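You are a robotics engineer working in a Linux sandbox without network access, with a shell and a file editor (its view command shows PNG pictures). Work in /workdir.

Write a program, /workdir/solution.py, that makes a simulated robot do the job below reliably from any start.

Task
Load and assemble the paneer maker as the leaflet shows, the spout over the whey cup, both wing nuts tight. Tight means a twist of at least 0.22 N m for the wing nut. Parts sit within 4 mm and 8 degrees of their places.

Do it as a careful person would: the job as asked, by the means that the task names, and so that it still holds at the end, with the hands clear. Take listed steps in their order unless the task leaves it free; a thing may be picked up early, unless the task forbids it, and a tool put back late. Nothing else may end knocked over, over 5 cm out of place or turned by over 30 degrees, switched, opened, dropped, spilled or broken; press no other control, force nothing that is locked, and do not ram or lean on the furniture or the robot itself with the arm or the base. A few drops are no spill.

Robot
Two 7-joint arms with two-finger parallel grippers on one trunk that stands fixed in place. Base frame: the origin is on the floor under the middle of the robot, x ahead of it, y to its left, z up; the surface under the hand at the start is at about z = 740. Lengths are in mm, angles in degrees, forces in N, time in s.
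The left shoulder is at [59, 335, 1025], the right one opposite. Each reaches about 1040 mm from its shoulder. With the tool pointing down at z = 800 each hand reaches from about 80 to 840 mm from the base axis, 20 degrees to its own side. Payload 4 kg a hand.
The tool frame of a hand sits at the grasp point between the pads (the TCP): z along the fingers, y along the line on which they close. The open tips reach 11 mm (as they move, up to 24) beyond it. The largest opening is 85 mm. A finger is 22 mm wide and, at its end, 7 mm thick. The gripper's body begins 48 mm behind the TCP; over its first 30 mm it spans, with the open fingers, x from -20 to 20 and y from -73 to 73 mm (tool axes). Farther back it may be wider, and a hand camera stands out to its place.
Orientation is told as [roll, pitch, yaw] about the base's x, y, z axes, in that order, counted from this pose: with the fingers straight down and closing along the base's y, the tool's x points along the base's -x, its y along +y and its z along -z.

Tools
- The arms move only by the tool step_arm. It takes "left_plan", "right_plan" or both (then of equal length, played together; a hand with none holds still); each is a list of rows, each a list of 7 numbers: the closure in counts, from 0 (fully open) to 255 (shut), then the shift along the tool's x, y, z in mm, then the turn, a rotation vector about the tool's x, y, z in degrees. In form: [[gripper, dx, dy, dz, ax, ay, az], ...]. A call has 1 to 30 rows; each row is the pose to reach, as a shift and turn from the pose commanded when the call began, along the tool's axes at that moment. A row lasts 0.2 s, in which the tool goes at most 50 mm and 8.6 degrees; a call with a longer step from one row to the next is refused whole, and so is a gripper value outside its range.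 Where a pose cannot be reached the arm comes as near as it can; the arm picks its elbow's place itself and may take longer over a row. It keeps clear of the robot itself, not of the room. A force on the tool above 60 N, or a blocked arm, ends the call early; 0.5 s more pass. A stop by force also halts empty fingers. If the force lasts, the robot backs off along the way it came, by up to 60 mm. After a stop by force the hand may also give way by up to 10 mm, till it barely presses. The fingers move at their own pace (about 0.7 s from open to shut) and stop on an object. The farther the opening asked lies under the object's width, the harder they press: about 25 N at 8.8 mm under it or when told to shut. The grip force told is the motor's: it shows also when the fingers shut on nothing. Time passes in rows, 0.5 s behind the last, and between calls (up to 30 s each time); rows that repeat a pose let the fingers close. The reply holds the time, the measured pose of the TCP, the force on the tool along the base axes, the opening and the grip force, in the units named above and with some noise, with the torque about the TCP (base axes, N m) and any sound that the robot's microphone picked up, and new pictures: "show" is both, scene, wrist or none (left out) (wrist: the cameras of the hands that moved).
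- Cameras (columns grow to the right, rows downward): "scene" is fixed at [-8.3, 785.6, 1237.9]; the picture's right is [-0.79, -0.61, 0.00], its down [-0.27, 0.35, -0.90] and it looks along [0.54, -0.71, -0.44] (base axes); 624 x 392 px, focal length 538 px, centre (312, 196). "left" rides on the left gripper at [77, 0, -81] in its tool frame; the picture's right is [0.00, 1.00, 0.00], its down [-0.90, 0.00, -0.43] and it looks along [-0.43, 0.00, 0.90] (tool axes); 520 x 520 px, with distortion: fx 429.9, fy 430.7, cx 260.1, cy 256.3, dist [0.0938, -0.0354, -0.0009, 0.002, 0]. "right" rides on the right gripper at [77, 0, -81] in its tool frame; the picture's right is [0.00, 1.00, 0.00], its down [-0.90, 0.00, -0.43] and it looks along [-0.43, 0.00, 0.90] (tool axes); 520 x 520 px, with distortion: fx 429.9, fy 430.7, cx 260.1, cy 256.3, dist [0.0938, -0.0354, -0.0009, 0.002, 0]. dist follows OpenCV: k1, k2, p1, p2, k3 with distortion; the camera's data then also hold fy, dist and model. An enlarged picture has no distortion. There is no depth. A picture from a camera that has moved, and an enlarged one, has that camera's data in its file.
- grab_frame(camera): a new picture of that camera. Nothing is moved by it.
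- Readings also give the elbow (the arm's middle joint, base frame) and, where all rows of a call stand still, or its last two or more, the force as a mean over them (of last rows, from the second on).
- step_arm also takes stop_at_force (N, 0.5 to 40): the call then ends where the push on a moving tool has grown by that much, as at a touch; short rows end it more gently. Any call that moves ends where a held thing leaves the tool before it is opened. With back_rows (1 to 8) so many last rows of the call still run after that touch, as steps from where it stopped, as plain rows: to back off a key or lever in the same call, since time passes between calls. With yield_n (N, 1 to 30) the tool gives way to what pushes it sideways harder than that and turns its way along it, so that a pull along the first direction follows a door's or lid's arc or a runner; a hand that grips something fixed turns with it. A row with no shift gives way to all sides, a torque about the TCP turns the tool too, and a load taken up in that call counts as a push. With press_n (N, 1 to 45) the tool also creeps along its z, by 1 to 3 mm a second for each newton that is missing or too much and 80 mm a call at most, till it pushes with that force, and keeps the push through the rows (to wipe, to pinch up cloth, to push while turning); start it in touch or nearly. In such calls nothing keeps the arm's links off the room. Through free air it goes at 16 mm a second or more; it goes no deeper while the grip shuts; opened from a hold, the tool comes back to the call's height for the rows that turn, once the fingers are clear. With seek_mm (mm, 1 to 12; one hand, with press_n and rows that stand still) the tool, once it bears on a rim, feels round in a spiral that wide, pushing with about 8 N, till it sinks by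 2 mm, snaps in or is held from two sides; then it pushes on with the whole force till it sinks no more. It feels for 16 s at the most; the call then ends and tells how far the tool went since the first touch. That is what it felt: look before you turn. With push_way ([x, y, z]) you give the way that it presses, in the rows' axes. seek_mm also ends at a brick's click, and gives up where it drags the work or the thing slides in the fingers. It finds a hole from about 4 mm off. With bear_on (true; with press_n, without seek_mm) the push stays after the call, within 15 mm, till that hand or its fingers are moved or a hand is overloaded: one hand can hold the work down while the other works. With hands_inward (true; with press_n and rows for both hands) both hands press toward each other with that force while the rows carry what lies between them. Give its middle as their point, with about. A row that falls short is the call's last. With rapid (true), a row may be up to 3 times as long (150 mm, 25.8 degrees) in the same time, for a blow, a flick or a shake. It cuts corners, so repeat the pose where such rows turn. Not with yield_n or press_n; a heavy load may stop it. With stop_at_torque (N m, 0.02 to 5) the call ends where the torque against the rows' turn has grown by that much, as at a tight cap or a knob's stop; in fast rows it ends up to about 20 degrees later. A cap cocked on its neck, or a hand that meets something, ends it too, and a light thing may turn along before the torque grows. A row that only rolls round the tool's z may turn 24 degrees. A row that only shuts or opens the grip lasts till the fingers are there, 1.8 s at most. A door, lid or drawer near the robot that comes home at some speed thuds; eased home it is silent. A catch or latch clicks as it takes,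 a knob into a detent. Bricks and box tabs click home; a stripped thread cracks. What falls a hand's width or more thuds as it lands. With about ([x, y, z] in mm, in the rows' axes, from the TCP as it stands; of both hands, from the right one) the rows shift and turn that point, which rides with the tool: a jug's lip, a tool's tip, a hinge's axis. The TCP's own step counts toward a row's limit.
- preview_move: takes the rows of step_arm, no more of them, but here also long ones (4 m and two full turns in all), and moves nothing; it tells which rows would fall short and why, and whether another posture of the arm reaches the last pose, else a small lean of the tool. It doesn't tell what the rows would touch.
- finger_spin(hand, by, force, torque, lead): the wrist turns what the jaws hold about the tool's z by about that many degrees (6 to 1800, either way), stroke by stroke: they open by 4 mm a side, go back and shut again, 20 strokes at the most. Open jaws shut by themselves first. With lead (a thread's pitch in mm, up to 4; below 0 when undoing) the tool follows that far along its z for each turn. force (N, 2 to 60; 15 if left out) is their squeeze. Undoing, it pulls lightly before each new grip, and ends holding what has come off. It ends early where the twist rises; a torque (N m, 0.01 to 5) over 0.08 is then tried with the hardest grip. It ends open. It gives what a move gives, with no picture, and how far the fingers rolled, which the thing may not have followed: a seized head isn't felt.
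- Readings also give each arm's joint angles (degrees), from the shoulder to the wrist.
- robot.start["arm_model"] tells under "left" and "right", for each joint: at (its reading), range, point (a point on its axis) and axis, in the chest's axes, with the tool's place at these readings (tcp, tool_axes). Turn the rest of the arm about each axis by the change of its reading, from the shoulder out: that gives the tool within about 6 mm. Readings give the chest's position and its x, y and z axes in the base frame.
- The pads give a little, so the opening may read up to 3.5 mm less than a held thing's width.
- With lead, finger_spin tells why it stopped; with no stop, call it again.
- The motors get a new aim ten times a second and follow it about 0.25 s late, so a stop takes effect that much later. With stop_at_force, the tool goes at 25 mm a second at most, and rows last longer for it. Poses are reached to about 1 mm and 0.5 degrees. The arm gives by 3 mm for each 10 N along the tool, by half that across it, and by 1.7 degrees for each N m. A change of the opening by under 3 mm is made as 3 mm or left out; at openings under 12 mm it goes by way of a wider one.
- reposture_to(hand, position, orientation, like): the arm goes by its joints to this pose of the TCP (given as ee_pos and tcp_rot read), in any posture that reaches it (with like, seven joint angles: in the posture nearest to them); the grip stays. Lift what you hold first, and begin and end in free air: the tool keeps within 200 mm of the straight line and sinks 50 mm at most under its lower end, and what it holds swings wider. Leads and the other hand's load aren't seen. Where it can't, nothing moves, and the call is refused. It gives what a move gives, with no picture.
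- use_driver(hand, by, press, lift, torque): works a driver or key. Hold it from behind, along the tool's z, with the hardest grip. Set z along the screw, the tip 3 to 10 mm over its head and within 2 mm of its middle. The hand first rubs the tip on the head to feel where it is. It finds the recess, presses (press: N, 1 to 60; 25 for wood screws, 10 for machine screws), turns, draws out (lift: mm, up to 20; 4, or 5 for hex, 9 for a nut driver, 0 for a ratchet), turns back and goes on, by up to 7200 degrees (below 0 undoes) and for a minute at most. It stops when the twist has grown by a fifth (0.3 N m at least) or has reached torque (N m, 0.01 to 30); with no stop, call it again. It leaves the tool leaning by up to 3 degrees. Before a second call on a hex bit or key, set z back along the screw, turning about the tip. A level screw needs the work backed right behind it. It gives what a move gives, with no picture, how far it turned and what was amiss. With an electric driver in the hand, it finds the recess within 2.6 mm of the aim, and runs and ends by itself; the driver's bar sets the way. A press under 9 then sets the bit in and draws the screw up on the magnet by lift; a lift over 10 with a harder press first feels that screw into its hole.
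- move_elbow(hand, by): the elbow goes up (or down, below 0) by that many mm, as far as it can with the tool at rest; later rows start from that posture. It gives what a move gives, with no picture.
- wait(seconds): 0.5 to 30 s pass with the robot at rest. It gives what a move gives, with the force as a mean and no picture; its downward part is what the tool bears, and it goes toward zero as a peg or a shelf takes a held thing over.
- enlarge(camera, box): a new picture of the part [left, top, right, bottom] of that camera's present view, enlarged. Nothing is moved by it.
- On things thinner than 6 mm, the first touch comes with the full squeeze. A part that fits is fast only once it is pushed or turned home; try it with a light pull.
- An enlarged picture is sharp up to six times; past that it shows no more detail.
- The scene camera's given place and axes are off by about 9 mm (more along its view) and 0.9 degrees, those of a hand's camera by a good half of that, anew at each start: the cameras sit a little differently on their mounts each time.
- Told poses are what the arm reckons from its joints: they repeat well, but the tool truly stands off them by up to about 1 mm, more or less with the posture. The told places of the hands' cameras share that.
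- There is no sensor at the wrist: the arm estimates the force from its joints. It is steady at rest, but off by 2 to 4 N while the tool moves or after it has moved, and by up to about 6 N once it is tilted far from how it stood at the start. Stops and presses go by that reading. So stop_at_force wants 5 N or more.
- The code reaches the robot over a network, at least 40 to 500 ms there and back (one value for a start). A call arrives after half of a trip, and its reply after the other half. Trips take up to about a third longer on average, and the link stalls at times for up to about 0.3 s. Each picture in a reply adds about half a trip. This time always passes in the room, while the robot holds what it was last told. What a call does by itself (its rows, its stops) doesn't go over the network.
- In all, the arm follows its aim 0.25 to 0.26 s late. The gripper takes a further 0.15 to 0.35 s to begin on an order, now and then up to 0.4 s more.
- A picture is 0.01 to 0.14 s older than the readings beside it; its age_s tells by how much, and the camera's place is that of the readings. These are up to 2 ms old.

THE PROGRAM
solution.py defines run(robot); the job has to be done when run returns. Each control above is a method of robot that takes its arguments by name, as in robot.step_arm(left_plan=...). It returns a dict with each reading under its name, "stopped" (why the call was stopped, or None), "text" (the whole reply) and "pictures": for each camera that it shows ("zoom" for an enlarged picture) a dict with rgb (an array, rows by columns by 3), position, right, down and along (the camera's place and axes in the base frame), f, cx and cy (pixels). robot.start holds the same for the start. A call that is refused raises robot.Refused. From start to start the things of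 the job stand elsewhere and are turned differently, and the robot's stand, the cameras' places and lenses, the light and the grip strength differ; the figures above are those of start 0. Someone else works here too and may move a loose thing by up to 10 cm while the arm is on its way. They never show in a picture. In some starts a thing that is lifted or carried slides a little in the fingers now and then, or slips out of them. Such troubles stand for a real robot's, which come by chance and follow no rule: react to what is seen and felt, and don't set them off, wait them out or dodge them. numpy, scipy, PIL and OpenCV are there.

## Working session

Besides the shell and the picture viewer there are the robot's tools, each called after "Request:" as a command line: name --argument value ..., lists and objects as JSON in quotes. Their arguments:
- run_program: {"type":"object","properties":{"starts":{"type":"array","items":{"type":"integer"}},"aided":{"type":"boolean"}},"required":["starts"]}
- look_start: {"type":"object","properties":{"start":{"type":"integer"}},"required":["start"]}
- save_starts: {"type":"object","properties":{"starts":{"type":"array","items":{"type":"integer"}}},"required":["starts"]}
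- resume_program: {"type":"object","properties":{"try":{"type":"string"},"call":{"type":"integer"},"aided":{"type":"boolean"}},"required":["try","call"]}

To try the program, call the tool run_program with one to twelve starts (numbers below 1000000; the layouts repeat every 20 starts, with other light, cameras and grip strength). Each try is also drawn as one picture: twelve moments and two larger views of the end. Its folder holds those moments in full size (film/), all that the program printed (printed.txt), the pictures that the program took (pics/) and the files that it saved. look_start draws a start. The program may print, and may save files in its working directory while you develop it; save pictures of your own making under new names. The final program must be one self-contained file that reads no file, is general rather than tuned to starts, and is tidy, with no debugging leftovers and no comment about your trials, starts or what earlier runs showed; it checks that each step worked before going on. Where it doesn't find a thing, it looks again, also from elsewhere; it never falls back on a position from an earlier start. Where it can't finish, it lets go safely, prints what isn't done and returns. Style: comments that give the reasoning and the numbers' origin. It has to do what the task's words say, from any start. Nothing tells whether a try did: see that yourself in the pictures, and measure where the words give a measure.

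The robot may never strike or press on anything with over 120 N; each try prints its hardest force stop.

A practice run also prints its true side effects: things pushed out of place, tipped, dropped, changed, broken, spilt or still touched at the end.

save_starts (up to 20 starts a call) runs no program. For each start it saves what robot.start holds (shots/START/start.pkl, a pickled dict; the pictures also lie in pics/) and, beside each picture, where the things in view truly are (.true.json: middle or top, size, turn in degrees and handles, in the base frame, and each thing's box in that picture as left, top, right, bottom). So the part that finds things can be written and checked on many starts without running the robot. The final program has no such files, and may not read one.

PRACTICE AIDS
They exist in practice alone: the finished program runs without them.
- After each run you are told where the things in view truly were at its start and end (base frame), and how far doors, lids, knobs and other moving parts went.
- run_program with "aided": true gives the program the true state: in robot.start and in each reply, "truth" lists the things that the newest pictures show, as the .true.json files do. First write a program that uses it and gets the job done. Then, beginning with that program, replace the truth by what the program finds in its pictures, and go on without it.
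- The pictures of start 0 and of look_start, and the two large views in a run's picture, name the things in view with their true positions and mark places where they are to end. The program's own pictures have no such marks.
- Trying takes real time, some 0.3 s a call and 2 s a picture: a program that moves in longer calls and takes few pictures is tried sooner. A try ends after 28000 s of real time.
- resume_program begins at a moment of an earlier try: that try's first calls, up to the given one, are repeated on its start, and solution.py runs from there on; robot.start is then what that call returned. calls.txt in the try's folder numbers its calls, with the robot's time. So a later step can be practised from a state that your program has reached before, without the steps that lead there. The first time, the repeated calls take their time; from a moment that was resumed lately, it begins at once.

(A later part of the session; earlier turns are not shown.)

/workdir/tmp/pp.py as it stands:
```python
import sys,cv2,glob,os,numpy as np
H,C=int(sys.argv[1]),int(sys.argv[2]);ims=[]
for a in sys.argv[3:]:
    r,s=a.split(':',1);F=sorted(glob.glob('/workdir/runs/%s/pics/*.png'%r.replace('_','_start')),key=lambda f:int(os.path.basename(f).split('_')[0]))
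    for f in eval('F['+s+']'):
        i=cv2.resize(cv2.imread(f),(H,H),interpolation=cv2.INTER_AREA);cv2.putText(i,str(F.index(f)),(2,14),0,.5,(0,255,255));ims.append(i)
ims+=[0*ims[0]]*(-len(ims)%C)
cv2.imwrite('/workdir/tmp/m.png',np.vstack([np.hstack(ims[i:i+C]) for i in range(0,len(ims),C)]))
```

```bash
cd /workdir && python3 tmp/pp.py 300 6 059_367:45:47 059_367:55:57 059_367:63:65 059_367:79:81 059_367:99:101 059_367:107:109 059_367:117:119 059_367:130:131 059_367:141:142 059_367:150:151 059_367:159:160 059_367:169:175
```

```text
(no output)
```

View /workdir/tmp/m.png

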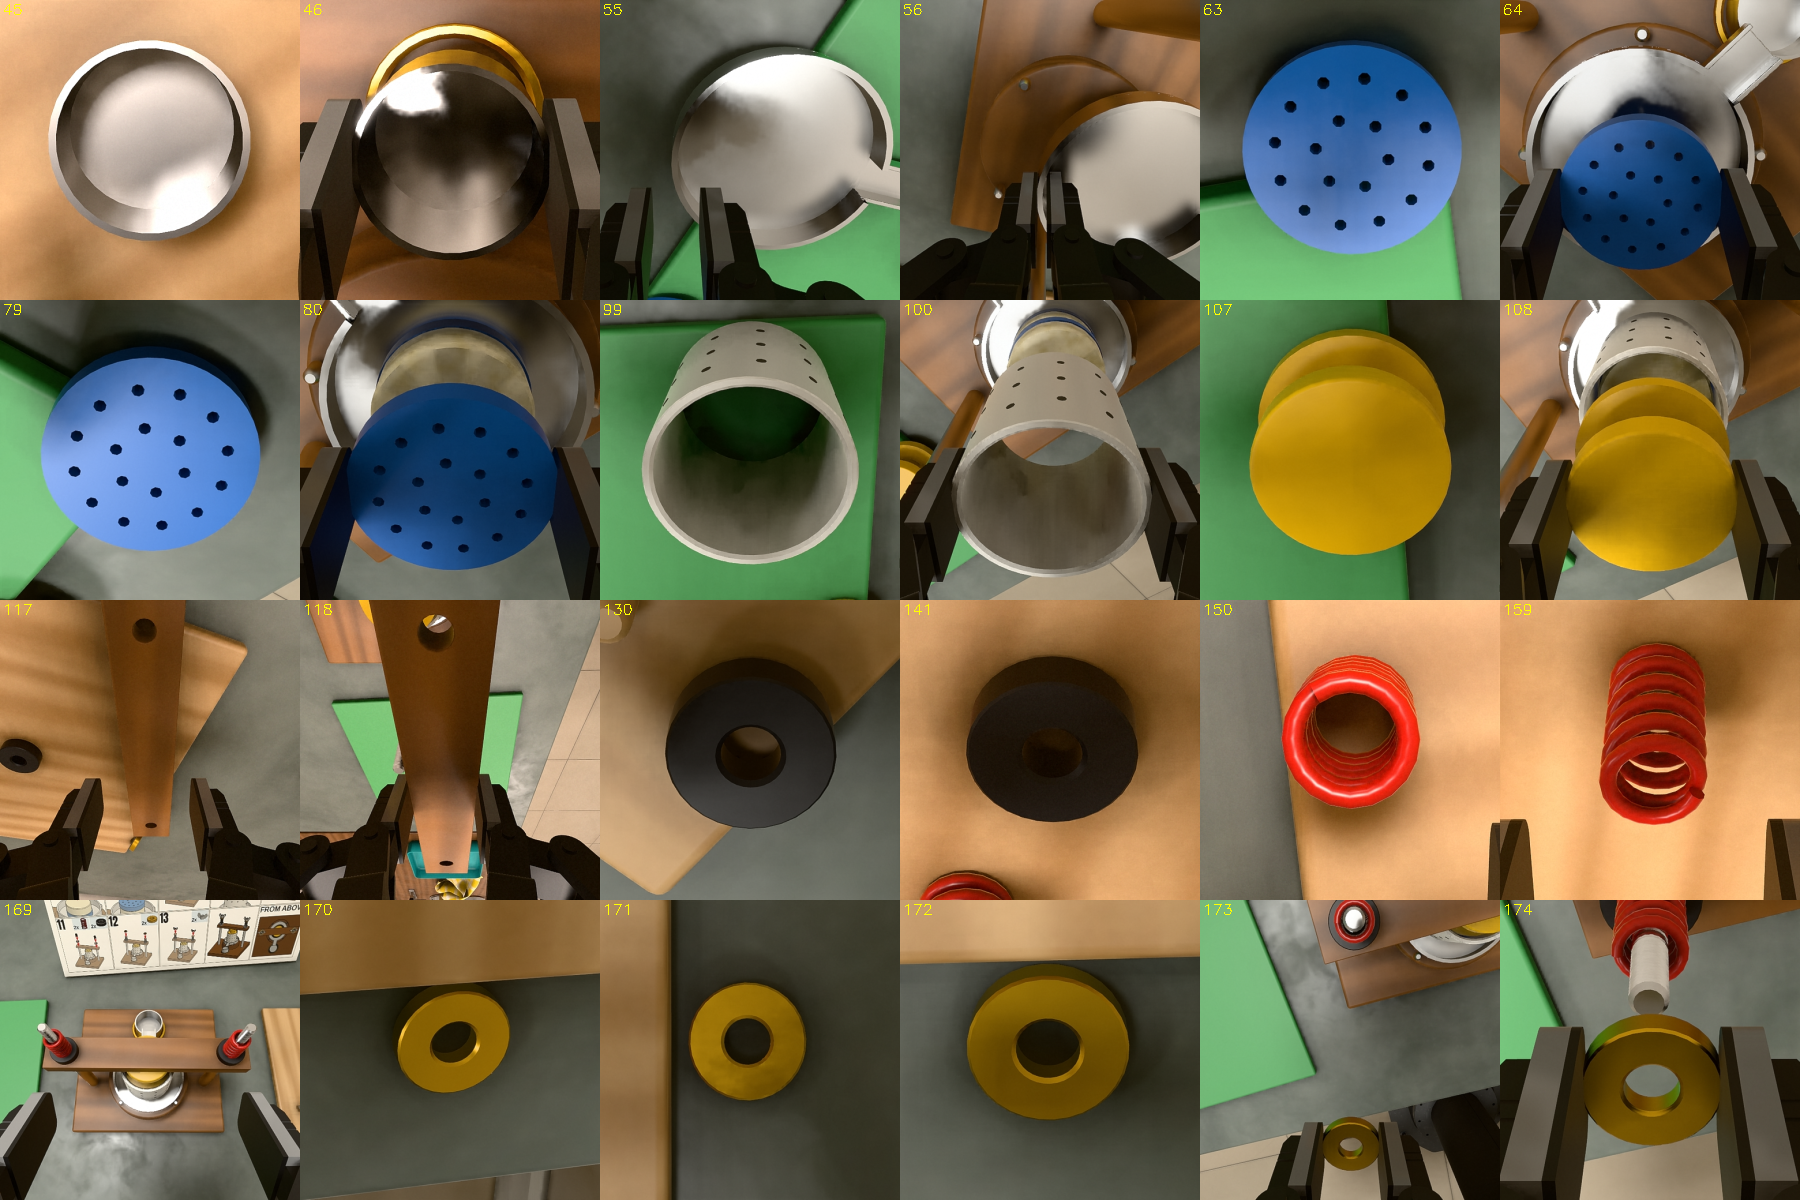

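```bash
cd /workdir && python3 - <<'E'
import glob
for f in sorted(glob.glob('runs/*/calls.txt')):
    if int(f.split('/')[1][:3])<44: continue
    L=[l.split() for l in open(f)];t=0;o=[]
    for l in L:
        try: d=float(l[1])-t;t=float(l[1])
        except: continue
        if l[3]=='move_elbow': o.append('%s:%.1f'%(l[0],d))
    if o: print(f.split('/')[1],o)
E
grep -h move_elbow runs/05*/calls_full.txt | cut -c1-520 | head -8
cat > solution.py <<'E'
def run(robot):
    print("\n".join(line for line in robot.start["text"].split("\n") if not line.startswith("left")))
E
```

```text
047_start241 ['354:2.0']
047_start244 ['468:2.1', '469:1.1', '470:1.2', '471:1.2']
047_start247 ['403:2.2']
048_start253 ['526:2.1']
048_start254 ['383:1.8']
048_start255 ['514:2.8']
048_start261 ['394:3.0']
048_start267 ['324:2.2']
049_start301 ['329:2.2']
049_start304 ['335:2.5', '565:1.4', '617:2.1', '619:1.6']
049_start307 ['372:1.9', '374:1.5', '376:1.4', '378:1.6']
054_start327 ['314:2.0', '483:2.8']
055_start334 ['434:2.2']
055_start335 ['489:2.2']
055_start345 ['545:2.2']
059_start361 ['339:2.3', '513:2.2']
059_start364 ['315:2.4']
059_start367 ['360:3.1', '622:1.3']
059_start368 ['385:2.3']
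060_start367 ['360:3.1']
## 314 move_elbow {'hand': 'right', 'by': 100} => t: 611.1 | ee_pos: [656.4, -211.9, 903.3] | tcp_rot: [-17.1, -6.4, 147.1] | wrist_force: [-1.4, -0.9, -1.9] | ft_torque: [0.08, -0.12, 0.0] | gripper_width: 85.1 | gripper_force: 0.1 | joint angles: [-2.3, 44.1, -8.8, 71.1, -13.0, 60.4, -31.7] | right hand out of reach, approached as far as the arm can: row 1
## 483 move_elbow {'hand': 'right', 'by': 100} => t: 932.7 | ee_pos: [524.3, -84.1, 959.8] | tcp_rot: [11.1, 25.4, -85.2] | wrist_force: [0.2, 0.2, -0.9] | ft_torque: [-0.23, 0.18, 0.03] | gripper_width: 84.8 | gripper_force: 0.1 | joint angles: [9.8, 24.1, -7.0, 100.0, -28.9, 43.1, 95.6] | right hand out of reach, approached as far as the arm can: row 1
```

Request:
resume_program --try "059_start367" --call 360

```text
start 367: the program ran to its end; ended at 724 s after 0 calls; force stops 0; side effects: none; picture: runs/061_start367/film.png
truly, at the start (base frame, mm): paneer maker base middle [654.0, 106.0, 846.0], turned 89.0 degrees; drip dish middle [605.0, 502.0, 758.0], turned 16.0 degrees; whey cup middle [642.0, -259.0, 762.0], turned 5.0 degrees; drain disc middle [477.0, 493.0, 751.0], turned 14.0 degrees; cake of curd middle [478.0, 393.0, 755.0], turned -108.0 degrees; drain disc middle [497.0, 265.0, 754.0], turned 134.0 degrees; cake of curd middle [611.0, 394.0, 758.0], turned -88.0 degrees; cheese hoop middle [744.0, 329.0, 781.0], turned -36.0 degrees; follower middle [613.0, 284.0, 768.0], turned 90.0 degrees; press bar middle [730.0, -163.0, 757.0], turned -71.0 degrees; spring seat middle [487.0, -121.0, 754.0], turned 40.0 degrees; press spring middle [488.0, -282.0, 765.0], turned 120.0 degrees; thick washer middle [759.0, -297.0, 751.0], turned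 44.0 degrees; spring seat middle [650.0, -195.0, 754.0], turned -154.0 degrees; press spring middle [609.0, -190.0, 765.0], turned -97.0 degrees; thick washer middle [462.0, -208.0, 742.0], turned -9.0 degrees
truly, at the end (base frame, mm): paneer maker base middle [654.0, 106.0, 846.0], turned 89.0 degrees; drip dish middle [638.0, 106.0, 798.0], turned 89.0 degrees; whey cup middle [713.0, 105.0, 774.0], turned -55.0 degrees; drain disc middle [628.0, 107.0, 798.0], turned -115.0 degrees; cake of curd middle [628.0, 106.0, 834.0], turned -177.0 degrees; drain disc middle [628.0, 107.0, 822.0], turned 152.0 degrees; cake of curd middle [629.0, 107.0, 810.0], turned -64.0 degrees; cheese hoop middle [628.0, 107.0, 825.0], turned -73.0 degrees; follower middle [629.0, 107.0, 860.0], turned 63.0 degrees; press bar middle [629.0, 107.0, 886.0], turned 89.0 degrees; spring seat middle [630.0, 187.0, 897.0], turned 73.0 degrees; press spring middle [488.0, -282.0, 765.0], turned 120.0 degrees; thick washer middle [759.0, -297.0, 751.0], turned 43.0 degrees; spring seat middle [650.0, -195.0, 754.0], turned -153.0 degrees; press spring middle [609.0, -190.0, 765.0], turned -97.0 degrees; thick washer middle [462.0, -208.0, 742.0], turned -9.0 degrees
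t: 724.2
right_ee_pos: [606.9, -97.8, 941.0]
right_tcp_rot: [17.0, 15.6, -84.0]
right_wrist_force: [-0.3, 0.9, -0.1]
right_ft_torque: [-0.2, -0.23, -0.1]
right_gripper_width: 85.1
right_gripper_force: 0.0
right_joint angles: [11.5, 31.3, -8.5, 89.4, -10.4, 39.8, 82.5]
right_elbow: [274.9, -291.9, 1385.0]
right hand out of reach, approached as far as the arm can: row 1
chest position: [0.0, -0.0, 1024.9]
chest axes: [[1.0, 0.0, 0.0], [0.0, 1.0, 0.0], [0.0, 0.0, 1.0]]
```

```bash
cd /workdir && cp solution.py tmp/probe.py; cp tmp/solution_059.py solution.py && wc -l solution.py
```

```text
2308 solution.py
```

```bash
cd /workdir && cat > solution.py <<'E'
def run(robot):
    print(robot.start.get("stopped"))
    print("\n".join(line for line in robot.start["text"].split("\n") if not line.startswith(("right", "chest"))))
E
sed -n 456,463p runs/059_start367/calls.txt
```

```text
456 908.4 s step_arm
457 911.9 s step_arm
458 912.0 s enlarge
459 915.8 s step_arm
460 917.0 s step_arm
461 919.0 s step_arm
462 923.9 s step_arm
463 924.0 s enlarge
```

Request:
resume_program --try "059_start367" --call 460

```text
start 367: the program ran to its end; ended at 917 s after 0 calls; force stops 1, the hardest at 60 N; side effects: pp washer1 is still touched; picture: runs/062_start367/film.png
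truly, at the start (base frame, mm): paneer maker base middle [654.0, 106.0, 846.0], turned 89.0 degrees; drip dish middle [605.0, 502.0, 758.0], turned 16.0 degrees; whey cup middle [642.0, -259.0, 762.0], turned 5.0 degrees; drain disc middle [477.0, 493.0, 751.0], turned 14.0 degrees; cake of curd middle [478.0, 393.0, 755.0], turned -108.0 degrees; drain disc middle [497.0, 265.0, 754.0], turned 134.0 degrees; cake of curd middle [611.0, 394.0, 758.0], turned -88.0 degrees; cheese hoop middle [744.0, 329.0, 781.0], turned -36.0 degrees; follower middle [613.0, 284.0, 768.0], turned 90.0 degrees; press bar middle [730.0, -163.0, 757.0], turned -71.0 degrees; spring seat middle [487.0, -121.0, 754.0], turned 40.0 degrees; press spring middle [488.0, -282.0, 765.0], turned 120.0 degrees; thick washer middle [759.0, -297.0, 751.0], turned 44.0 degrees; spring seat middle [650.0, -195.0, 754.0], turned -154.0 degrees; press spring middle [609.0, -190.0, 765.0], turned -97.0 degrees; thick washer middle [462.0, -208.0, 742.0], turned -9.0 degrees
truly, at the end (base frame, mm): paneer maker base middle [654.0, 106.0, 846.0], turned 90.0 degrees; drip dish middle [639.0, 106.0, 798.0], turned 89.0 degrees; whey cup middle [713.0, 105.0, 774.0], turned -55.0 degrees; cheese hoop middle [629.0, 107.0, 825.0], turned -72.0 degrees; follower middle [629.0, 107.0, 860.0], turned 63.0 degrees; press bar middle [629.0, 107.0, 886.0], turned 89.0 degrees; spring seat middle [630.0, 186.0, 897.0], turned 73.0 degrees; press spring middle [630.0, 186.0, 916.0], turned 81.0 degrees; spring seat middle [628.0, 26.0, 897.0], turned 104.0 degrees; press spring middle [628.0, 27.0, 916.0], turned 148.0 degrees; wing nut middle [582.0, -301.0, 758.0], turned 5.0 degrees; wing nut middle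 [593.0, -126.0, 758.0], turned 113.0 degrees; spring board middle [617.0, -210.0, 751.0], turned -90.0 degrees
None
t: 917.0
left_ee_pos: [461.3, -209.0, 764.3]
left_tcp_rot: [0.2, -0.2, 178.4]
left_wrist_force: [-0.8, 0.3, -0.3]
left_mean force: [-0.86, 0.33, -0.37]
left_ft_torque: [-0.26, -0.3, 0.0]
left_gripper_width: 22.7
left_gripper_force: 23.1
left_joint angles: [53.8, 65.6, 2.0, 47.8, -2.3, 66.7, -50.4]
left_elbow: [291.0, 23.9, 1198.9]
left joints allow a turn about the tool's z of: [250.0, -140.0]
stops so far: 1, the hardest at 60 N
```

```bash
cd /workdir && cp tmp/solution_059.py solution.py && wc -l solution.py
```

```text
2308 solution.py
```

```bash
cd /workdir && cat > solution.py <<'E'
def run(robot):
    print(robot.start.get("stopped"))
    print(" | ".join(line for line in robot.start["text"].split("\n") if not line.startswith(("chest"))))
E
cp solution.py tmp/probe.py; python3 - <<'E'
L=[l.split() for l in open('/workdir/runs/059_start367/calls.txt')]
t=0;out=[];k=3
for l in L:
    d=float(l[1])-t;t=float(l[1])
    s='[%d]'%k if l[3]=='enlarge' else '%s:%.1f'%(l[0],d)
    k+=l[3]=='enlarge'
    if 358<int(l[0])<461: out.append(s)
print(' '.join(out))
E
```

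```text
359:2.1 360:3.1 361:1.8 [139] 363:2.9 [140] 365:3.1 366:2.1 [141] 368:3.7 369:1.3 370:1.8 371:5.4 372:1.0 [142] 374:1.9 [143] 376:1.6 377:5.3 378:5.2 379:2.7 380:1.6 381:3.0 382:1.4 383:1.5 [144] [145] 386:3.6 [146] [147] 389:3.4 [148] 391:2.6 [149] 393:2.7 394:5.3 [150] 396:3.5 397:1.5 398:1.8 399:4.9 [151] 401:1.3 [152] 403:1.6 404:5.3 405:5.3 406:1.8 407:1.2 408:2.9 409:1.6 410:1.6 [153] [154] 413:2.9 [155] [156] 416:3.5 [157] 418:2.9 [158] 420:2.2 421:1.8 [159] 423:3.3 424:1.3 425:1.8 426:5.5 [160] 428:1.5 [161] 430:1.6 431:5.4 432:5.3 433:1.7 434:1.5 435:2.9 436:1.4 437:1.8 [162] [163] 440:3.5 [164] [165] 443:3.4 [166] 445:3.1 [167] 447:6.1 448:3.7 [168] 450:2.4 [169] 452:3.3 [170] 454:3.6 [171] 456:1.9 457:3.5 [172] 459:3.8 460:1.2
```

Request:
resume_program --try "059_start367" --call 396

```text
start 367: the program ran to its end; ended at 795 s after 0 calls; force stops 1, the hardest at 60 N; side effects: none; picture: runs/063_start367/film.png
truly, at the start (base frame, mm): paneer maker base middle [654.0, 106.0, 846.0], turned 89.0 degrees; drip dish middle [605.0, 502.0, 758.0], turned 16.0 degrees; whey cup middle [642.0, -259.0, 762.0], turned 5.0 degrees; drain disc middle [477.0, 493.0, 751.0], turned 14.0 degrees; cake of curd middle [478.0, 393.0, 755.0], turned -108.0 degrees; drain disc middle [497.0, 265.0, 754.0], turned 134.0 degrees; cake of curd middle [611.0, 394.0, 758.0], turned -88.0 degrees; cheese hoop middle [744.0, 329.0, 781.0], turned -36.0 degrees; follower middle [613.0, 284.0, 768.0], turned 90.0 degrees; press bar middle [730.0, -163.0, 757.0], turned -71.0 degrees; spring seat middle [487.0, -121.0, 754.0], turned 40.0 degrees; press spring middle [488.0, -282.0, 765.0], turned 120.0 degrees; thick washer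 middle [759.0, -297.0, 751.0], turned 44.0 degrees; spring seat middle [650.0, -195.0, 754.0], turned -154.0 degrees; press spring middle [609.0, -190.0, 765.0], turned -97.0 degrees; thick washer middle [462.0, -208.0, 742.0], turned -9.0 degrees
truly, at the end (base frame, mm): paneer maker base middle [654.0, 106.0, 846.0], turned 90.0 degrees; drip dish middle [639.0, 106.0, 798.0], turned 89.0 degrees; whey cup middle [713.0, 105.0, 774.0], turned -55.0 degrees; cheese hoop middle [629.0, 107.0, 825.0], turned -72.0 degrees; follower middle [629.0, 107.0, 860.0], turned 63.0 degrees; press bar middle [629.0, 107.0, 886.0], turned 89.0 degrees; spring seat middle [630.0, 186.0, 897.0], turned 73.0 degrees; press spring middle [488.0, -282.0, 765.0], turned 120.0 degrees; spring seat middle [628.0, 26.0, 897.0], turned 104.0 degrees; press spring middle [609.0, -190.0, 765.0], turned -97.0 degrees; thick washer middle [462.0, -208.0, 742.0], turned -9.0 degrees; wing nut middle [582.0, -301.0, 758.0], turned 5.0 degrees; wing nut middle [593.0, -126.0, 758.0], turned 113.0 degrees; spring board middle [617.0, -210.0, 751.0], turned -90.0 degrees
None
t: 794.5 | left_ee_pos: [311.2, 497.9, 1099.5] | left_tcp_rot: [0.3, -0.4, 179.7] | left_wrist_force: [-0.6, 1.2, 0.3] | left_ft_torque: [-0.19, -0.22, 0.32] | left_gripper_width: 85.1 | left_gripper_force: 0.1 | left_joint angles: [-26.4, -1.3, 7.5, 97.9, 0.2, 83.8, 34.1] | left_elbow: [49.9, 331.0, 1445.1] | right_ee_pos: [487.1, -288.8, 786.9] | right_tcp_rot: [-0.4, 20.0, -96.3] | right_wrist_force: [-0.5, -0.3, 0.7] | right_ft_torque: [-0.16, -0.28, 0.03] | right_gripper_width: 30.0 | right_gripper_force: 0.0 | right_joint angles: [-20.2, 40.8, -16.4, 110.6, -17.9, 31.9, 106.7] | right_elbow: [314.9, -429.9, 1345.0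] | right joints allow a turn about the tool's z of: [330.0, -150.0] | stops so far: 1, the hardest at 60 N
```

Request:
resume_program --try "059_start367" --call 424

```text
start 367: the program ran to its end; ended at 845 s after 0 calls; force stops 0; side effects: pp spring1 is still touched; picture: runs/064_start367/film.png
truly, at the start (base frame, mm): paneer maker base middle [654.0, 106.0, 846.0], turned 89.0 degrees; drip dish middle [605.0, 502.0, 758.0], turned 16.0 degrees; whey cup middle [642.0, -259.0, 762.0], turned 5.0 degrees; drain disc middle [477.0, 493.0, 751.0], turned 14.0 degrees; cake of curd middle [478.0, 393.0, 755.0], turned -108.0 degrees; drain disc middle [497.0, 265.0, 754.0], turned 134.0 degrees; cake of curd middle [611.0, 394.0, 758.0], turned -88.0 degrees; cheese hoop middle [744.0, 329.0, 781.0], turned -36.0 degrees; follower middle [613.0, 284.0, 768.0], turned 90.0 degrees; press bar middle [730.0, -163.0, 757.0], turned -71.0 degrees; spring seat middle [487.0, -121.0, 754.0], turned 40.0 degrees; press spring middle [488.0, -282.0, 765.0], turned 120.0 degrees; thick washer middle [759.0, -297.0, 751.0], turned 44.0 degrees; spring seat middle [650.0, -195.0, 754.0], turned -154.0 degrees; press spring middle [609.0, -190.0, 765.0], turned -97.0 degrees; thick washer middle [462.0, -208.0, 742.0], turned -9.0 degrees
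truly, at the end (base frame, mm): paneer maker base middle [654.0, 106.0, 846.0], turned 90.0 degrees; drip dish middle [639.0, 106.0, 798.0], turned 89.0 degrees; whey cup middle [713.0, 105.0, 774.0], turned -55.0 degrees; cheese hoop middle [629.0, 107.0, 825.0], turned -72.0 degrees; follower middle [629.0, 107.0, 860.0], turned 63.0 degrees; press bar middle [629.0, 107.0, 886.0], turned 89.0 degrees; spring seat middle [630.0, 186.0, 897.0], turned 73.0 degrees; press spring middle [630.0, 186.0, 916.0], turned 81.0 degrees; spring seat middle [628.0, 26.0, 897.0], turned 104.0 degrees; press spring middle [608.0, -190.0, 765.0], turned -103.0 degrees; thick washer middle [462.0, -208.0, 742.0], turned -9.0 degrees; wing nut middle [582.0, -301.0, 758.0], turned 5.0 degrees; wing nut middle [593.0, -126.0, 758.0], turned 113.0 degrees; spring board middle [617.0, -210.0, 751.0], turned -90.0 degrees; paneer leaflet middle [936.0, 53.0, 873.0], turned -85.0 degrees
None
t: 845.0 | left_ee_pos: [311.2, 497.9, 1099.5] | left_tcp_rot: [0.3, -0.4, 179.7] | left_wrist_force: [-0.7, 0.7, -0.2] | left_mean force: [-0.71, 0.77, -0.22] | left_ft_torque: [-0.14, -0.23, 0.1] | left_gripper_width: 85.1 | left_gripper_force: 0.1 | left_joint angles: [-26.3, -1.3, 7.5, 97.9, 0.2, 83.8, 34.1] | left_elbow: [50.0, 330.9, 1444.9] | right_ee_pos: [612.4, -190.1, 788.3] | right_tcp_rot: [0.0, -10.2, -168.2] | right_wrist_force: [0.1, 1.0, -0.5] | right_mean force: [0.14, 1.11, -0.48] | right_ft_torque: [-0.17, 0.07, 0.26] | right_gripper_width: 16.5 | right_gripper_force: 20.4 | right_joint angles: [21.0, 57.6, 15.8, 63.8, -14.0, 70.7, 6.6] | right_elbow: [394.9, -207.9, 1249.0] | right joints allow a turn about the tool's z of: [200.0, -200.0] | stops so far: 1, the hardest at 60 N
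```

```bash
cd /workdir && cp tmp/solution_059.py solution.py && wc -l solution.py
```

```text
2308 solution.py
```

```bash
cd /workdir && cat > solution.py <<'E'
def run(robot):
    print(robot.start.get("stopped"))
    print(" | ".join(line for line in robot.start["text"].split("\n") if not line.startswith(("chest", "left"))))
E
cp solution.py tmp/probe.py
```

```text
(no output)
```

Request:
resume_program --try "059_start367" --call 379

```text
start 367: the program ran to its end; ended at 765 s after 0 calls; force stops 0; side effects: pp seat1 is still touched; picture: runs/065_start367/film.png
truly, at the start (base frame, mm): paneer maker base middle [654.0, 106.0, 846.0], turned 89.0 degrees; drip dish middle [605.0, 502.0, 758.0], turned 16.0 degrees; whey cup middle [642.0, -259.0, 762.0], turned 5.0 degrees; drain disc middle [477.0, 493.0, 751.0], turned 14.0 degrees; cake of curd middle [478.0, 393.0, 755.0], turned -108.0 degrees; drain disc middle [497.0, 265.0, 754.0], turned 134.0 degrees; cake of curd middle [611.0, 394.0, 758.0], turned -88.0 degrees; cheese hoop middle [744.0, 329.0, 781.0], turned -36.0 degrees; follower middle [613.0, 284.0, 768.0], turned 90.0 degrees; press bar middle [730.0, -163.0, 757.0], turned -71.0 degrees; spring seat middle [487.0, -121.0, 754.0], turned 40.0 degrees; press spring middle [488.0, -282.0, 765.0], turned 120.0 degrees; thick washer middle [759.0, -297.0, 751.0], turned 44.0 degrees; spring seat middle [650.0, -195.0, 754.0], turned -154.0 degrees; press spring middle [609.0, -190.0, 765.0], turned -97.0 degrees; thick washer middle [462.0, -208.0, 742.0], turned -9.0 degrees
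truly, at the end (base frame, mm): paneer maker base middle [654.0, 106.0, 846.0], turned 89.0 degrees; drip dish middle [638.0, 106.0, 798.0], turned 89.0 degrees; whey cup middle [713.0, 105.0, 774.0], turned -55.0 degrees; cheese hoop middle [628.0, 107.0, 825.0], turned -73.0 degrees; follower middle [629.0, 107.0, 860.0], turned 63.0 degrees; press bar middle [629.0, 107.0, 886.0], turned 89.0 degrees; spring seat middle [630.0, 187.0, 897.0], turned 73.0 degrees; press spring middle [488.0, -282.0, 765.0], turned 120.0 degrees; spring seat middle [628.0, 27.0, 897.0], turned 93.0 degrees; press spring middle [609.0, -190.0, 765.0], turned -97.0 degrees; thick washer middle [462.0, -208.0, 742.0], turned -9.0 degrees; wing nut middle [582.0, -301.0, 758.0], turned 5.0 degrees; wing nut middle [593.0, -126.0, 758.0], turned 113.0 degrees; spring board middle [617.0, -210.0, 751.0], turned -90.0 degrees; paneer leaflet middle [936.0, 53.0, 873.0], turned -85.0 degrees; curd board middle [631.0, 397.0, 745.0], turned -88.0 degrees
None
t: 764.9 | right_ee_pos: [628.8, 28.7, 918.7] | right_tcp_rot: [0.1, -11.3, 81.9] | right_wrist_force: [-0.7, 1.7, 2.5] | right_ft_torque: [-0.48, -0.16, 0.08] | right_gripper_width: 25.5 | right_gripper_force: 21.3 | right_joint angles: [39.4, 52.8, 30.4, 51.7, -34.9, 76.3, -111.6] | right_elbow: [324.9, -120.9, 1276.0] | right joints allow a turn about the tool's z of: [70.0, -320.0]
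```

```bash
cd /workdir && cp tmp/solution_059.py solution.py && wc -l solution.py
```

```text
2308 solution.py
```

```bash
cd /workdir && cp tmp/probe.py solution.py
```

```text
(no output)
```

Request:
resume_program --try "059_start367" --call 380

```text
start 367: the program ran to its end; ended at 767 s after 0 calls; force stops 1, the hardest at 60 N; side effects: none; picture: runs/066_start367/film.png
truly, at the start (base frame, mm): paneer maker base middle [654.0, 106.0, 846.0], turned 89.0 degrees; drip dish middle [605.0, 502.0, 758.0], turned 16.0 degrees; whey cup middle [642.0, -259.0, 762.0], turned 5.0 degrees; drain disc middle [477.0, 493.0, 751.0], turned 14.0 degrees; cake of curd middle [478.0, 393.0, 755.0], turned -108.0 degrees; drain disc middle [497.0, 265.0, 754.0], turned 134.0 degrees; cake of curd middle [611.0, 394.0, 758.0], turned -88.0 degrees; cheese hoop middle [744.0, 329.0, 781.0], turned -36.0 degrees; follower middle [613.0, 284.0, 768.0], turned 90.0 degrees; press bar middle [730.0, -163.0, 757.0], turned -71.0 degrees; spring seat middle [487.0, -121.0, 754.0], turned 40.0 degrees; press spring middle [488.0, -282.0, 765.0], turned 120.0 degrees; thick washer middle [759.0, -297.0, 751.0], turned 44.0 degrees; spring seat middle [650.0, -195.0, 754.0], turned -154.0 degrees; press spring middle [609.0, -190.0, 765.0], turned -97.0 degrees; thick washer middle [462.0, -208.0, 742.0], turned -9.0 degrees
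truly, at the end (base frame, mm): paneer maker base middle [654.0, 106.0, 846.0], turned 90.0 degrees; drip dish middle [639.0, 106.0, 798.0], turned 89.0 degrees; whey cup middle [713.0, 105.0, 774.0], turned -55.0 degrees; cheese hoop middle [629.0, 107.0, 825.0], turned -72.0 degrees; follower middle [629.0, 107.0, 860.0], turned 63.0 degrees; press bar middle [629.0, 107.0, 886.0], turned 89.0 degrees; spring seat middle [630.0, 186.0, 897.0], turned 73.0 degrees; press spring middle [488.0, -282.0, 765.0], turned 120.0 degrees; spring seat middle [628.0, 26.0, 897.0], turned 104.0 degrees; press spring middle [609.0, -190.0, 765.0], turned -97.0 degrees; thick washer middle [462.0, -208.0, 742.0], turned -9.0 degrees; wing nut middle [582.0, -301.0, 758.0], turned 5.0 degrees; wing nut middle [593.0, -126.0, 758.0], turned 113.0 degrees; spring board middle [617.0, -210.0, 751.0], turned -90.0 degrees; paneer leaflet middle [936.0, 53.0, 873.0], turned -85.0 degrees; curd board middle [631.0, 397.0, 745.0], turned -88.0 degrees
stopped in row 1 (right hand): the force on the tool passed its limit at 60 N (the readings are from after the stop); the commanded pose is now the measured one
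t: 766.5 | right_ee_pos: [628.4, 28.8, 918.1] | right_tcp_rot: [-0.1, -11.0, 81.6] | right_wrist_force: [-0.5, 1.0, 0.7] | right_mean force: [-0.28, 1.07, 3.2] | right_ft_torque: [-0.27, -0.15, 0.05] | right_gripper_width: 29.1 | right_gripper_force: 0.2 | right_joint angles: [39.8, 52.8, 30.7, 52.0, -34.6, 76.0, -112.0] | right_elbow: [322.9, -118.9, 1277.0] | right joints allow a turn about the tool's z of: [70.0, -320.0] | stops so far: 1, the hardest at 60 N | stopped in row 1 (right hand): the force on the tool passed its limit at 60 N (the readings are from after the stop); the commanded pose is now the measured one
```

Request:
resume_program --try "059_start367" --call 381

```text
start 367: the program ran to its end; ended at 770 s after 0 calls; force stops 1, the hardest at 60 N; side effects: none; picture: runs/067_start367/film.png
truly, at the start (base frame, mm): paneer maker base middle [654.0, 106.0, 846.0], turned 89.0 degrees; drip dish middle [605.0, 502.0, 758.0], turned 16.0 degrees; whey cup middle [642.0, -259.0, 762.0], turned 5.0 degrees; drain disc middle [477.0, 493.0, 751.0], turned 14.0 degrees; cake of curd middle [478.0, 393.0, 755.0], turned -108.0 degrees; drain disc middle [497.0, 265.0, 754.0], turned 134.0 degrees; cake of curd middle [611.0, 394.0, 758.0], turned -88.0 degrees; cheese hoop middle [744.0, 329.0, 781.0], turned -36.0 degrees; follower middle [613.0, 284.0, 768.0], turned 90.0 degrees; press bar middle [730.0, -163.0, 757.0], turned -71.0 degrees; spring seat middle [487.0, -121.0, 754.0], turned 40.0 degrees; press spring middle [488.0, -282.0, 765.0], turned 120.0 degrees; thick washer middle [759.0, -297.0, 751.0], turned 44.0 degrees; spring seat middle [650.0, -195.0, 754.0], turned -154.0 degrees; press spring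 middle [609.0, -190.0, 765.0], turned -97.0 degrees; thick washer middle [462.0, -208.0, 742.0], turned -9.0 degrees
truly, at the end (base frame, mm): paneer maker base middle [654.0, 106.0, 846.0], turned 90.0 degrees; drip dish middle [639.0, 106.0, 798.0], turned 89.0 degrees; whey cup middle [713.0, 105.0, 774.0], turned -55.0 degrees; cheese hoop middle [629.0, 107.0, 825.0], turned -72.0 degrees; follower middle [629.0, 107.0, 860.0], turned 63.0 degrees; press bar middle [629.0, 107.0, 886.0], turned 89.0 degrees; spring seat middle [630.0, 186.0, 897.0], turned 73.0 degrees; press spring middle [488.0, -282.0, 765.0], turned 120.0 degrees; spring seat middle [628.0, 26.0, 897.0], turned 104.0 degrees; press spring middle [609.0, -190.0, 765.0], turned -97.0 degrees; thick washer middle [462.0, -208.0, 742.0], turned -9.0 degrees; wing nut middle [582.0, -301.0, 758.0], turned 5.0 degrees; wing nut middle [593.0, -126.0, 758.0], turned 113.0 degrees; paneer leaflet middle [936.0, 53.0, 873.0], turned -85.0 degrees; spring board middle [617.0, -210.0, 751.0], turned -90.0 degrees
None
t: 769.5 | right_ee_pos: [628.6, 28.4, 1010.2] | right_tcp_rot: [-0.1, -11.1, 81.5] | right_wrist_force: [-1.1, 1.7, -0.3] | right_ft_torque: [-0.21, -0.28, -0.11] | right_gripper_width: 29.1 | right_gripper_force: 0.0 | right_joint angles: [37.2, 50.7, 30.8, 38.2, -33.3, 89.8, -117.6] | right_elbow: [324.9, -136.9, 1289.0] | right joints allow a turn about the tool's z of: [60.0, -310.0] | stops so far: 1, the hardest at 60 N
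```

```bash
cd /workdir && cp tmp/solution_059.py solution.py && wc -l solution.py; cat src/50_plan.py; grep -n -A32 "def fingers" src/07_parts.py
```

```text
2308 solution.py


# ---------------------------------------------------------------- how to take hold

class Grip:
    """How a kind of part is held. width: across the jaws. top: the height of the gripped faces' upper end.
    bites: how far the tips reach down these faces, the best first. spots: where on the part, with a cost.
    asides: where along the pads. press: by how much less than the width the jaws are asked to shut;
    from 9 mm on they use their full force."""

    def __init__(self, width, top, bites, spots=((0, np.eye(4)),), most_lean=150, asides=(0, 7, -7), press=11, soft=False):
        self.width, self.top, self.bites, self.spots = width, top, bites, spots
        self.most_lean, self.asides, self.soft, self.ask = most_lean, asides, soft, max(0, width - press)

    def styles(self):
        """(cost, tool pose in the part's frame), cheapest first. The hand may lean about the line on which
        the jaws close; a thin part is then taken near the pads' lower corner."""
        styles = []
        for (cost, spot), (rank, bite), lean, aside in itertools.product(
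                self.spots, enumerate(self.bites), LEANS[np.abs(LEANS) <= self.most_lean], self.asides):
            beyond = max(bite / 2, 4 * (abs(lean) > 50))      # from the side, the tips must pass the part's middle
            pose = (spot @ shift(0, 0, self.top - bite / 2) @ turn(lean * EY) @ FINGERS_DOWN
                    @ shift(aside, 0, beyond - tip_reach(self.width)))
            styles.append((cost + 0.8 * rank + abs(aside) / 12 + min((lean / 25) ** 2, abs(lean) / 21), pose))
        return sorted(styles, key=lambda style: style[0])


LEANS = np.r_[-150:-30:15, -30:30:10, 30:151:15]
GRIPS = {
    CUP: Grip(41, 24.5, (14, 10)),
    # The dish is wider than the jaws open, so they pinch its wall, away from the spout.
    DISH: Grip(3.6, 15.5, (10, 7.5), [(0, turn(a * EZ) @ shift(0, 43.8, 0) @ flip)
                                      for a in range(-150, 151, 15) for flip in EITHER_WAY], most_lean=20),
    DISC: Grip(53.6, 8, (6.5, 5, 3.5)),
    # Curd gives about 0.6 N for each millimetre and is spoilt from 7 N, so 5 mm hold it and do it no harm.
    CAKE: Grip(51.6, 15.5, (11.5, 10, 8), press=5, soft=True),
    HOOP: Grip(62, 62, (20, 12)),
    FOLLOWER: Grip(50, 36, (12, 8)),
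    BAR: Grip(32, 14, (12, 9.5, 7), [(abs(x) / 25, shift(x, 0, 0)) for x in (0, 20, -20, 40, -40)], most_lean=60),
    SEAT: Grip(26, 8, (6.5, 5, 3.5)),
    SPRING: Grip(18, 30, (16, 12)),
    WASHER: Grip(23, 5, (3.8, 2.8)),
    NUT: Grip(39.6, 19.7, (13.5, 11, 8.5), [(0, turn(90 * EZ))])}      # by the ends of its wings
# Grips that only serve to lay a part elsewhere, the surest first. A lying nut tips onto one wing, which leaves a
# finger no room, so it is taken by its ends: best so deep that a pad sits squarely between the wings, else
# by its hub's rim. A bar that stands on its edge is taken by its broad faces.
NUT_ENDS = [(0, shift(0, 0, 8.5) @ turn(90 * EX) @ flip) for flip in EITHER_WAY]
SIDE_GRIPS = {NUT: [Grip(17, HUB_RADIUS, (13, 12), NUT_ENDS, most_lean=20, asides=(0,), press=4),
                    Grip(16.5, HUB_RADIUS, (12, 9, 5), NUT_ENDS, most_lean=60, press=8)],
              BAR: [Grip(14, 16, (20,), [(0, shift(0, 0, 7) @ turn(90 * EX))], most_lean=30)]}
# Ways to come at a part: a cost, how far each finger stands off, and how askew the jaws are. They right the part.
APPROACHES = (0, 6.0, [0]), (1.5, 3.0, [0]), (3, 4.0, [6, -6])
ROUGH_APPROACHES = *APPROACHES, (5, 5.0, [14, -14]), (7, 6.0, [24, -24])

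BACK_OFF = 42.0       # the hand waits and looks so far short of a grasp
LOOK_HEIGHT = 22.0    # from so far above its entry, a held part no longer hides the post under it
RELEASE = 1.5         # each finger opens so far to let go


def crowding(worker, pose, part, width, sweep):
    """A cost for how near the hand comes to other things while it holds a part; infinite where it touches."""
    bench = worker.bench
    slack = 2.0 * (part is worker.held)      # the plan's margins are there to be used once the part is in hand
    tips = Thing(fingers(width, sweep), pose)
    under = tips.gap(bench.firm)
    if under + slack < 0.4:
        return np.inf
    beside = tips.gap([other for other in bench.loose if other is not part])
    above = min(thing.gap(bench.things(part)) for thing in (Thing(hand_body(width + 2 * sweep), pose), worker.forearm(pose)))
    if beside < 1 or above + slack < 4:
        return np.inf
    return 2 * (ramp(under, 0.4, -1.6) + ramp(beside, 10, 1) + ramp(above, 14, 2))


def easiest(worker, poses, passes, more_cost, limit):
    """(cost, pose) for the cheapest of these tool poses, if under the limit. The hand has to reach the
    poses that it passes on its way to each, too."""
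    strain = np.max([worker.strain(some) for some in (poses, *passes)], 0)
    best = np.inf, None
    for index in np.argsort(strain):
        if strain[index] + 0.1 >= min(best[0], limit):
            break
        cost = strain[index] + more_cost(poses[index])
        if cost < min(best[0], limit):
            best = cost, poses[index]
    return best


def plan_release(worker, part, grip, style, place, limit=np.inf):
    """(cost, tool pose) for setting a part down at a place when it is held in this style."""
    goal = worker.bench.goal(place)
    poses = goal @ place.spins @ style

    def more_cost(pose):      # the flatter the camera looks, the less it tells about where the place is
        slant = angle_between((pose @ MOUNT - goal)[:3, 3], EZ)
        return 3 * ramp(slant, 45, 90) * place.on_base + crowding(worker, pose, part, grip.width, RELEASE)

    return easiest(worker, poses, [shift(0, 0, place.entry + LOOK_HEIGHT) @ poses], more_cost, limit)


def right_way_up(part):
    """The part, told with its z upward if both of its ends are alike."""
    if part.shape.either_end_up and part.pose[2, 2] < 0:
        part.pose = part.pose @ turned_about(part.shape.middle, 180 * EX)
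    return part


Plan = collections.namedtuple("Plan", "cost worker place grip style grasp sweep release")


def plan_transfer(worker, part, grip, place):
    """The cheapest way for a hand to take a part to a place in one grip; None if there is none.
    With no place, any way to get hold of the part will do."""
    def more_cost(pose):      # lifted off the floor, the tips tell how near they come to a board's edge
        ledge = Thing(fingers(grip.width, sweep), shift(0, 0, 3) @ pose).gap(worker.bench.firm)
        return penalty + ramp(ledge, 3, 0.4) + worker.reluctance(pose) + crowding(worker, pose, part, grip.width, sweep)

    kind = part.shape
    # Heights from different pictures disagree by a millimetre, so plan with the part right on its support.
    gap = part.gap(worker.bench.firm)
    sink = np.clip(gap, -3, 3) if gap < 6 else 0.0      # higher up, it lies on another loose part
    twins = shift(0, 0, -sink) @ part.pose @ kind.twins
    if kind.either_end_up and tilt_of(part.pose) > 60:
        twins = np.vstack([twins, twins @ turned_about(kind.middle, 180 * EX)])
    pinch = (tip_reach(grip.width) - 3) * EZ
    best, limit = None, np.inf
    for cost, style in grip.styles:
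        for penalty, sweep, skews in APPROACHES if place else ROUGH_APPROACHES:
            poses = np.vstack([twins @ style @ turned_about(pinch, skew * EX) for skew in skews])
            poses = poses[poses[:, 2, 2] < -0.45]
            if cost + penalty >= limit or not len(poses):
                continue
            passes = poses @ shift(0, 0, -BACK_OFF), shift(0, 0, BACK_OFF) @ poses
            taking, grasp = easiest(worker, poses, passes, more_cost, limit - cost)
            if grasp is None:
                continue
            spare = limit - cost - taking
            putting, release = plan_release(worker, part, grip, style, place, spare) if place else (0, grasp)
            if release is not None:
                best = Plan(cost + taking + putting, worker, place, grip, style, shift(0, 0, sink) @ grasp, sweep, release)
                limit = best.cost - 0.3      # only a clearly better way is worth more search
            break
    return best


def way_out(bench, part, place):
    """A level way along which a part can slide to its place, or else into the open; None if there is none."""
    others = bench.things(part)

    def gap_at(way):
        return Thing(part.shape, shift(way + 3 * EZ) @ part.pose).gap(others)      # lifted off what it lies on

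    def free(way):
        return (bench.on_table(part.middle + way - 18 * EX)
                and min(map(gap_at, spaced(0 * way, way, 4))) > min(gap_at(0 * way), 0) - 1)

    def hemmed_in(way):      # the share of the room that the hand needs which is taken, and a little for the way
        return (np.min([other.distance(funnel + way) for other in others], 0) < 1).mean() + length(way) / 1000

    home = (bench.goal(place) - part.pose)[:3, 3]
    if abs(home[2]) < 2.5 and length(home) < 25 and free(home):
        return home * [1, 1, 0]
    funnel = np.vstack([(part.shape.radius + out) * level(range(0, 360, 10)) + (*part.middle[:2], part.skin[:, 2].min() + up)
                        for out, up in ((2, 5), (12, 5), (22, 30), (50, 70), (50, 125))])
    ways = sorted(np.vstack([far * level(range(0, 360, 15)) for far in (10, 20, 35, 50)]), key=hemmed_in)
    way = next(filter(free, ways), None)
    return way if way is not None and hemmed_in(way) < hemmed_in(0 * way) else None


def plan_drag(worker, part, way):
    """The cheapest way for a hand to press on a part's top and slide it so far; None if there is none."""
    top = min(part.skin, key=lambda point: length((point - part.middle)[:2]) - 4 * point[2])
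    leans = leaning((0, 1), (15, 8), (30, 12), (45, 12))
    poses = shift(top) @ np.array([lean @ spin for lean in leans for spin in ALL_ROUND[::3]])
    poses = poses @ FINGERS_DOWN @ shift(0, 0, -tip_reach(0))
    cost, start = easiest(worker, poses, [shift(way) @ poses, shift(0, 0, 25) @ poses],
                          lambda pose: worker.reluctance(pose) + max(crowding(worker, shift(step) @ pose, part, 0, 0.0)
                                                                     for step in spaced(0 * way, way, 12)), np.inf)
    return None if start is None else Plan(cost, worker, None, None, None, start, 0.0, shift(way) @ start)


def as_it_lies(part, most_tilt):
    """The pose of a part that keeps its tilt up to a limit, rests over the origin and has its top toward the robot."""
    pose = turn((180 - heading(part.pose[:, 2])) * EZ) @ shift(-part.middle) @ part.pose
    pose = turn(max(0, tilt_of(pose) - most_tilt) * EY) @ pose
    return shift(0, 0, -carry(pose, part.shape.skin)[:, 2].min()) @ pose
```

```bash
cd /workdir && cmp solution.py tmp/solution_059.py && echo unchanged && grep -n -i -E "trace|truth|open\(|pickle|debug|start [0-9]|trial|earlier run" solution.py | head; python3 -m pyflakes solution.py 2>/dev/null; head -40 solution.py
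```

```text
unchanged
"""Load and assemble the paneer maker in the leaflet's order, and tighten its wing nuts.

Each thing is modelled as a few tubes and prisms, and is found by fitting the model's edges to pictures from the
hands' cameras. These are first calibrated on the leaflet's print. Then, part by part, one arm looks at the part
from two sides, takes it, measures it and its place in one picture, lowers it by feel, and looks whether it sits.
A part that has been moved, has slipped or sits badly is sought and taken again. Last, the jaws turn each wing nut
as a fork would, till the twist tells that it is tight.
"""
import collections
import contextlib
import copy
import functools
import itertools

import cv2
import numpy as np
from scipy.optimize import least_squares
from scipy.spatial.transform import Rotation


# ---------------------------------------------------------------- poses
# Poses are 4 x 4 matrices; lengths are in mm and angles in degrees.

EX, EY, EZ = np.eye(3)


class Setback(Exception):
    """A step did not work out; the caller looks again and has another go."""


class Lost(Setback):
    """A part has gone from where it was last known to be."""

    def __init__(self, why, part):
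        super().__init__(why)
        self.part = part


def unit(v):
    v = np.asarray(v, float)
```

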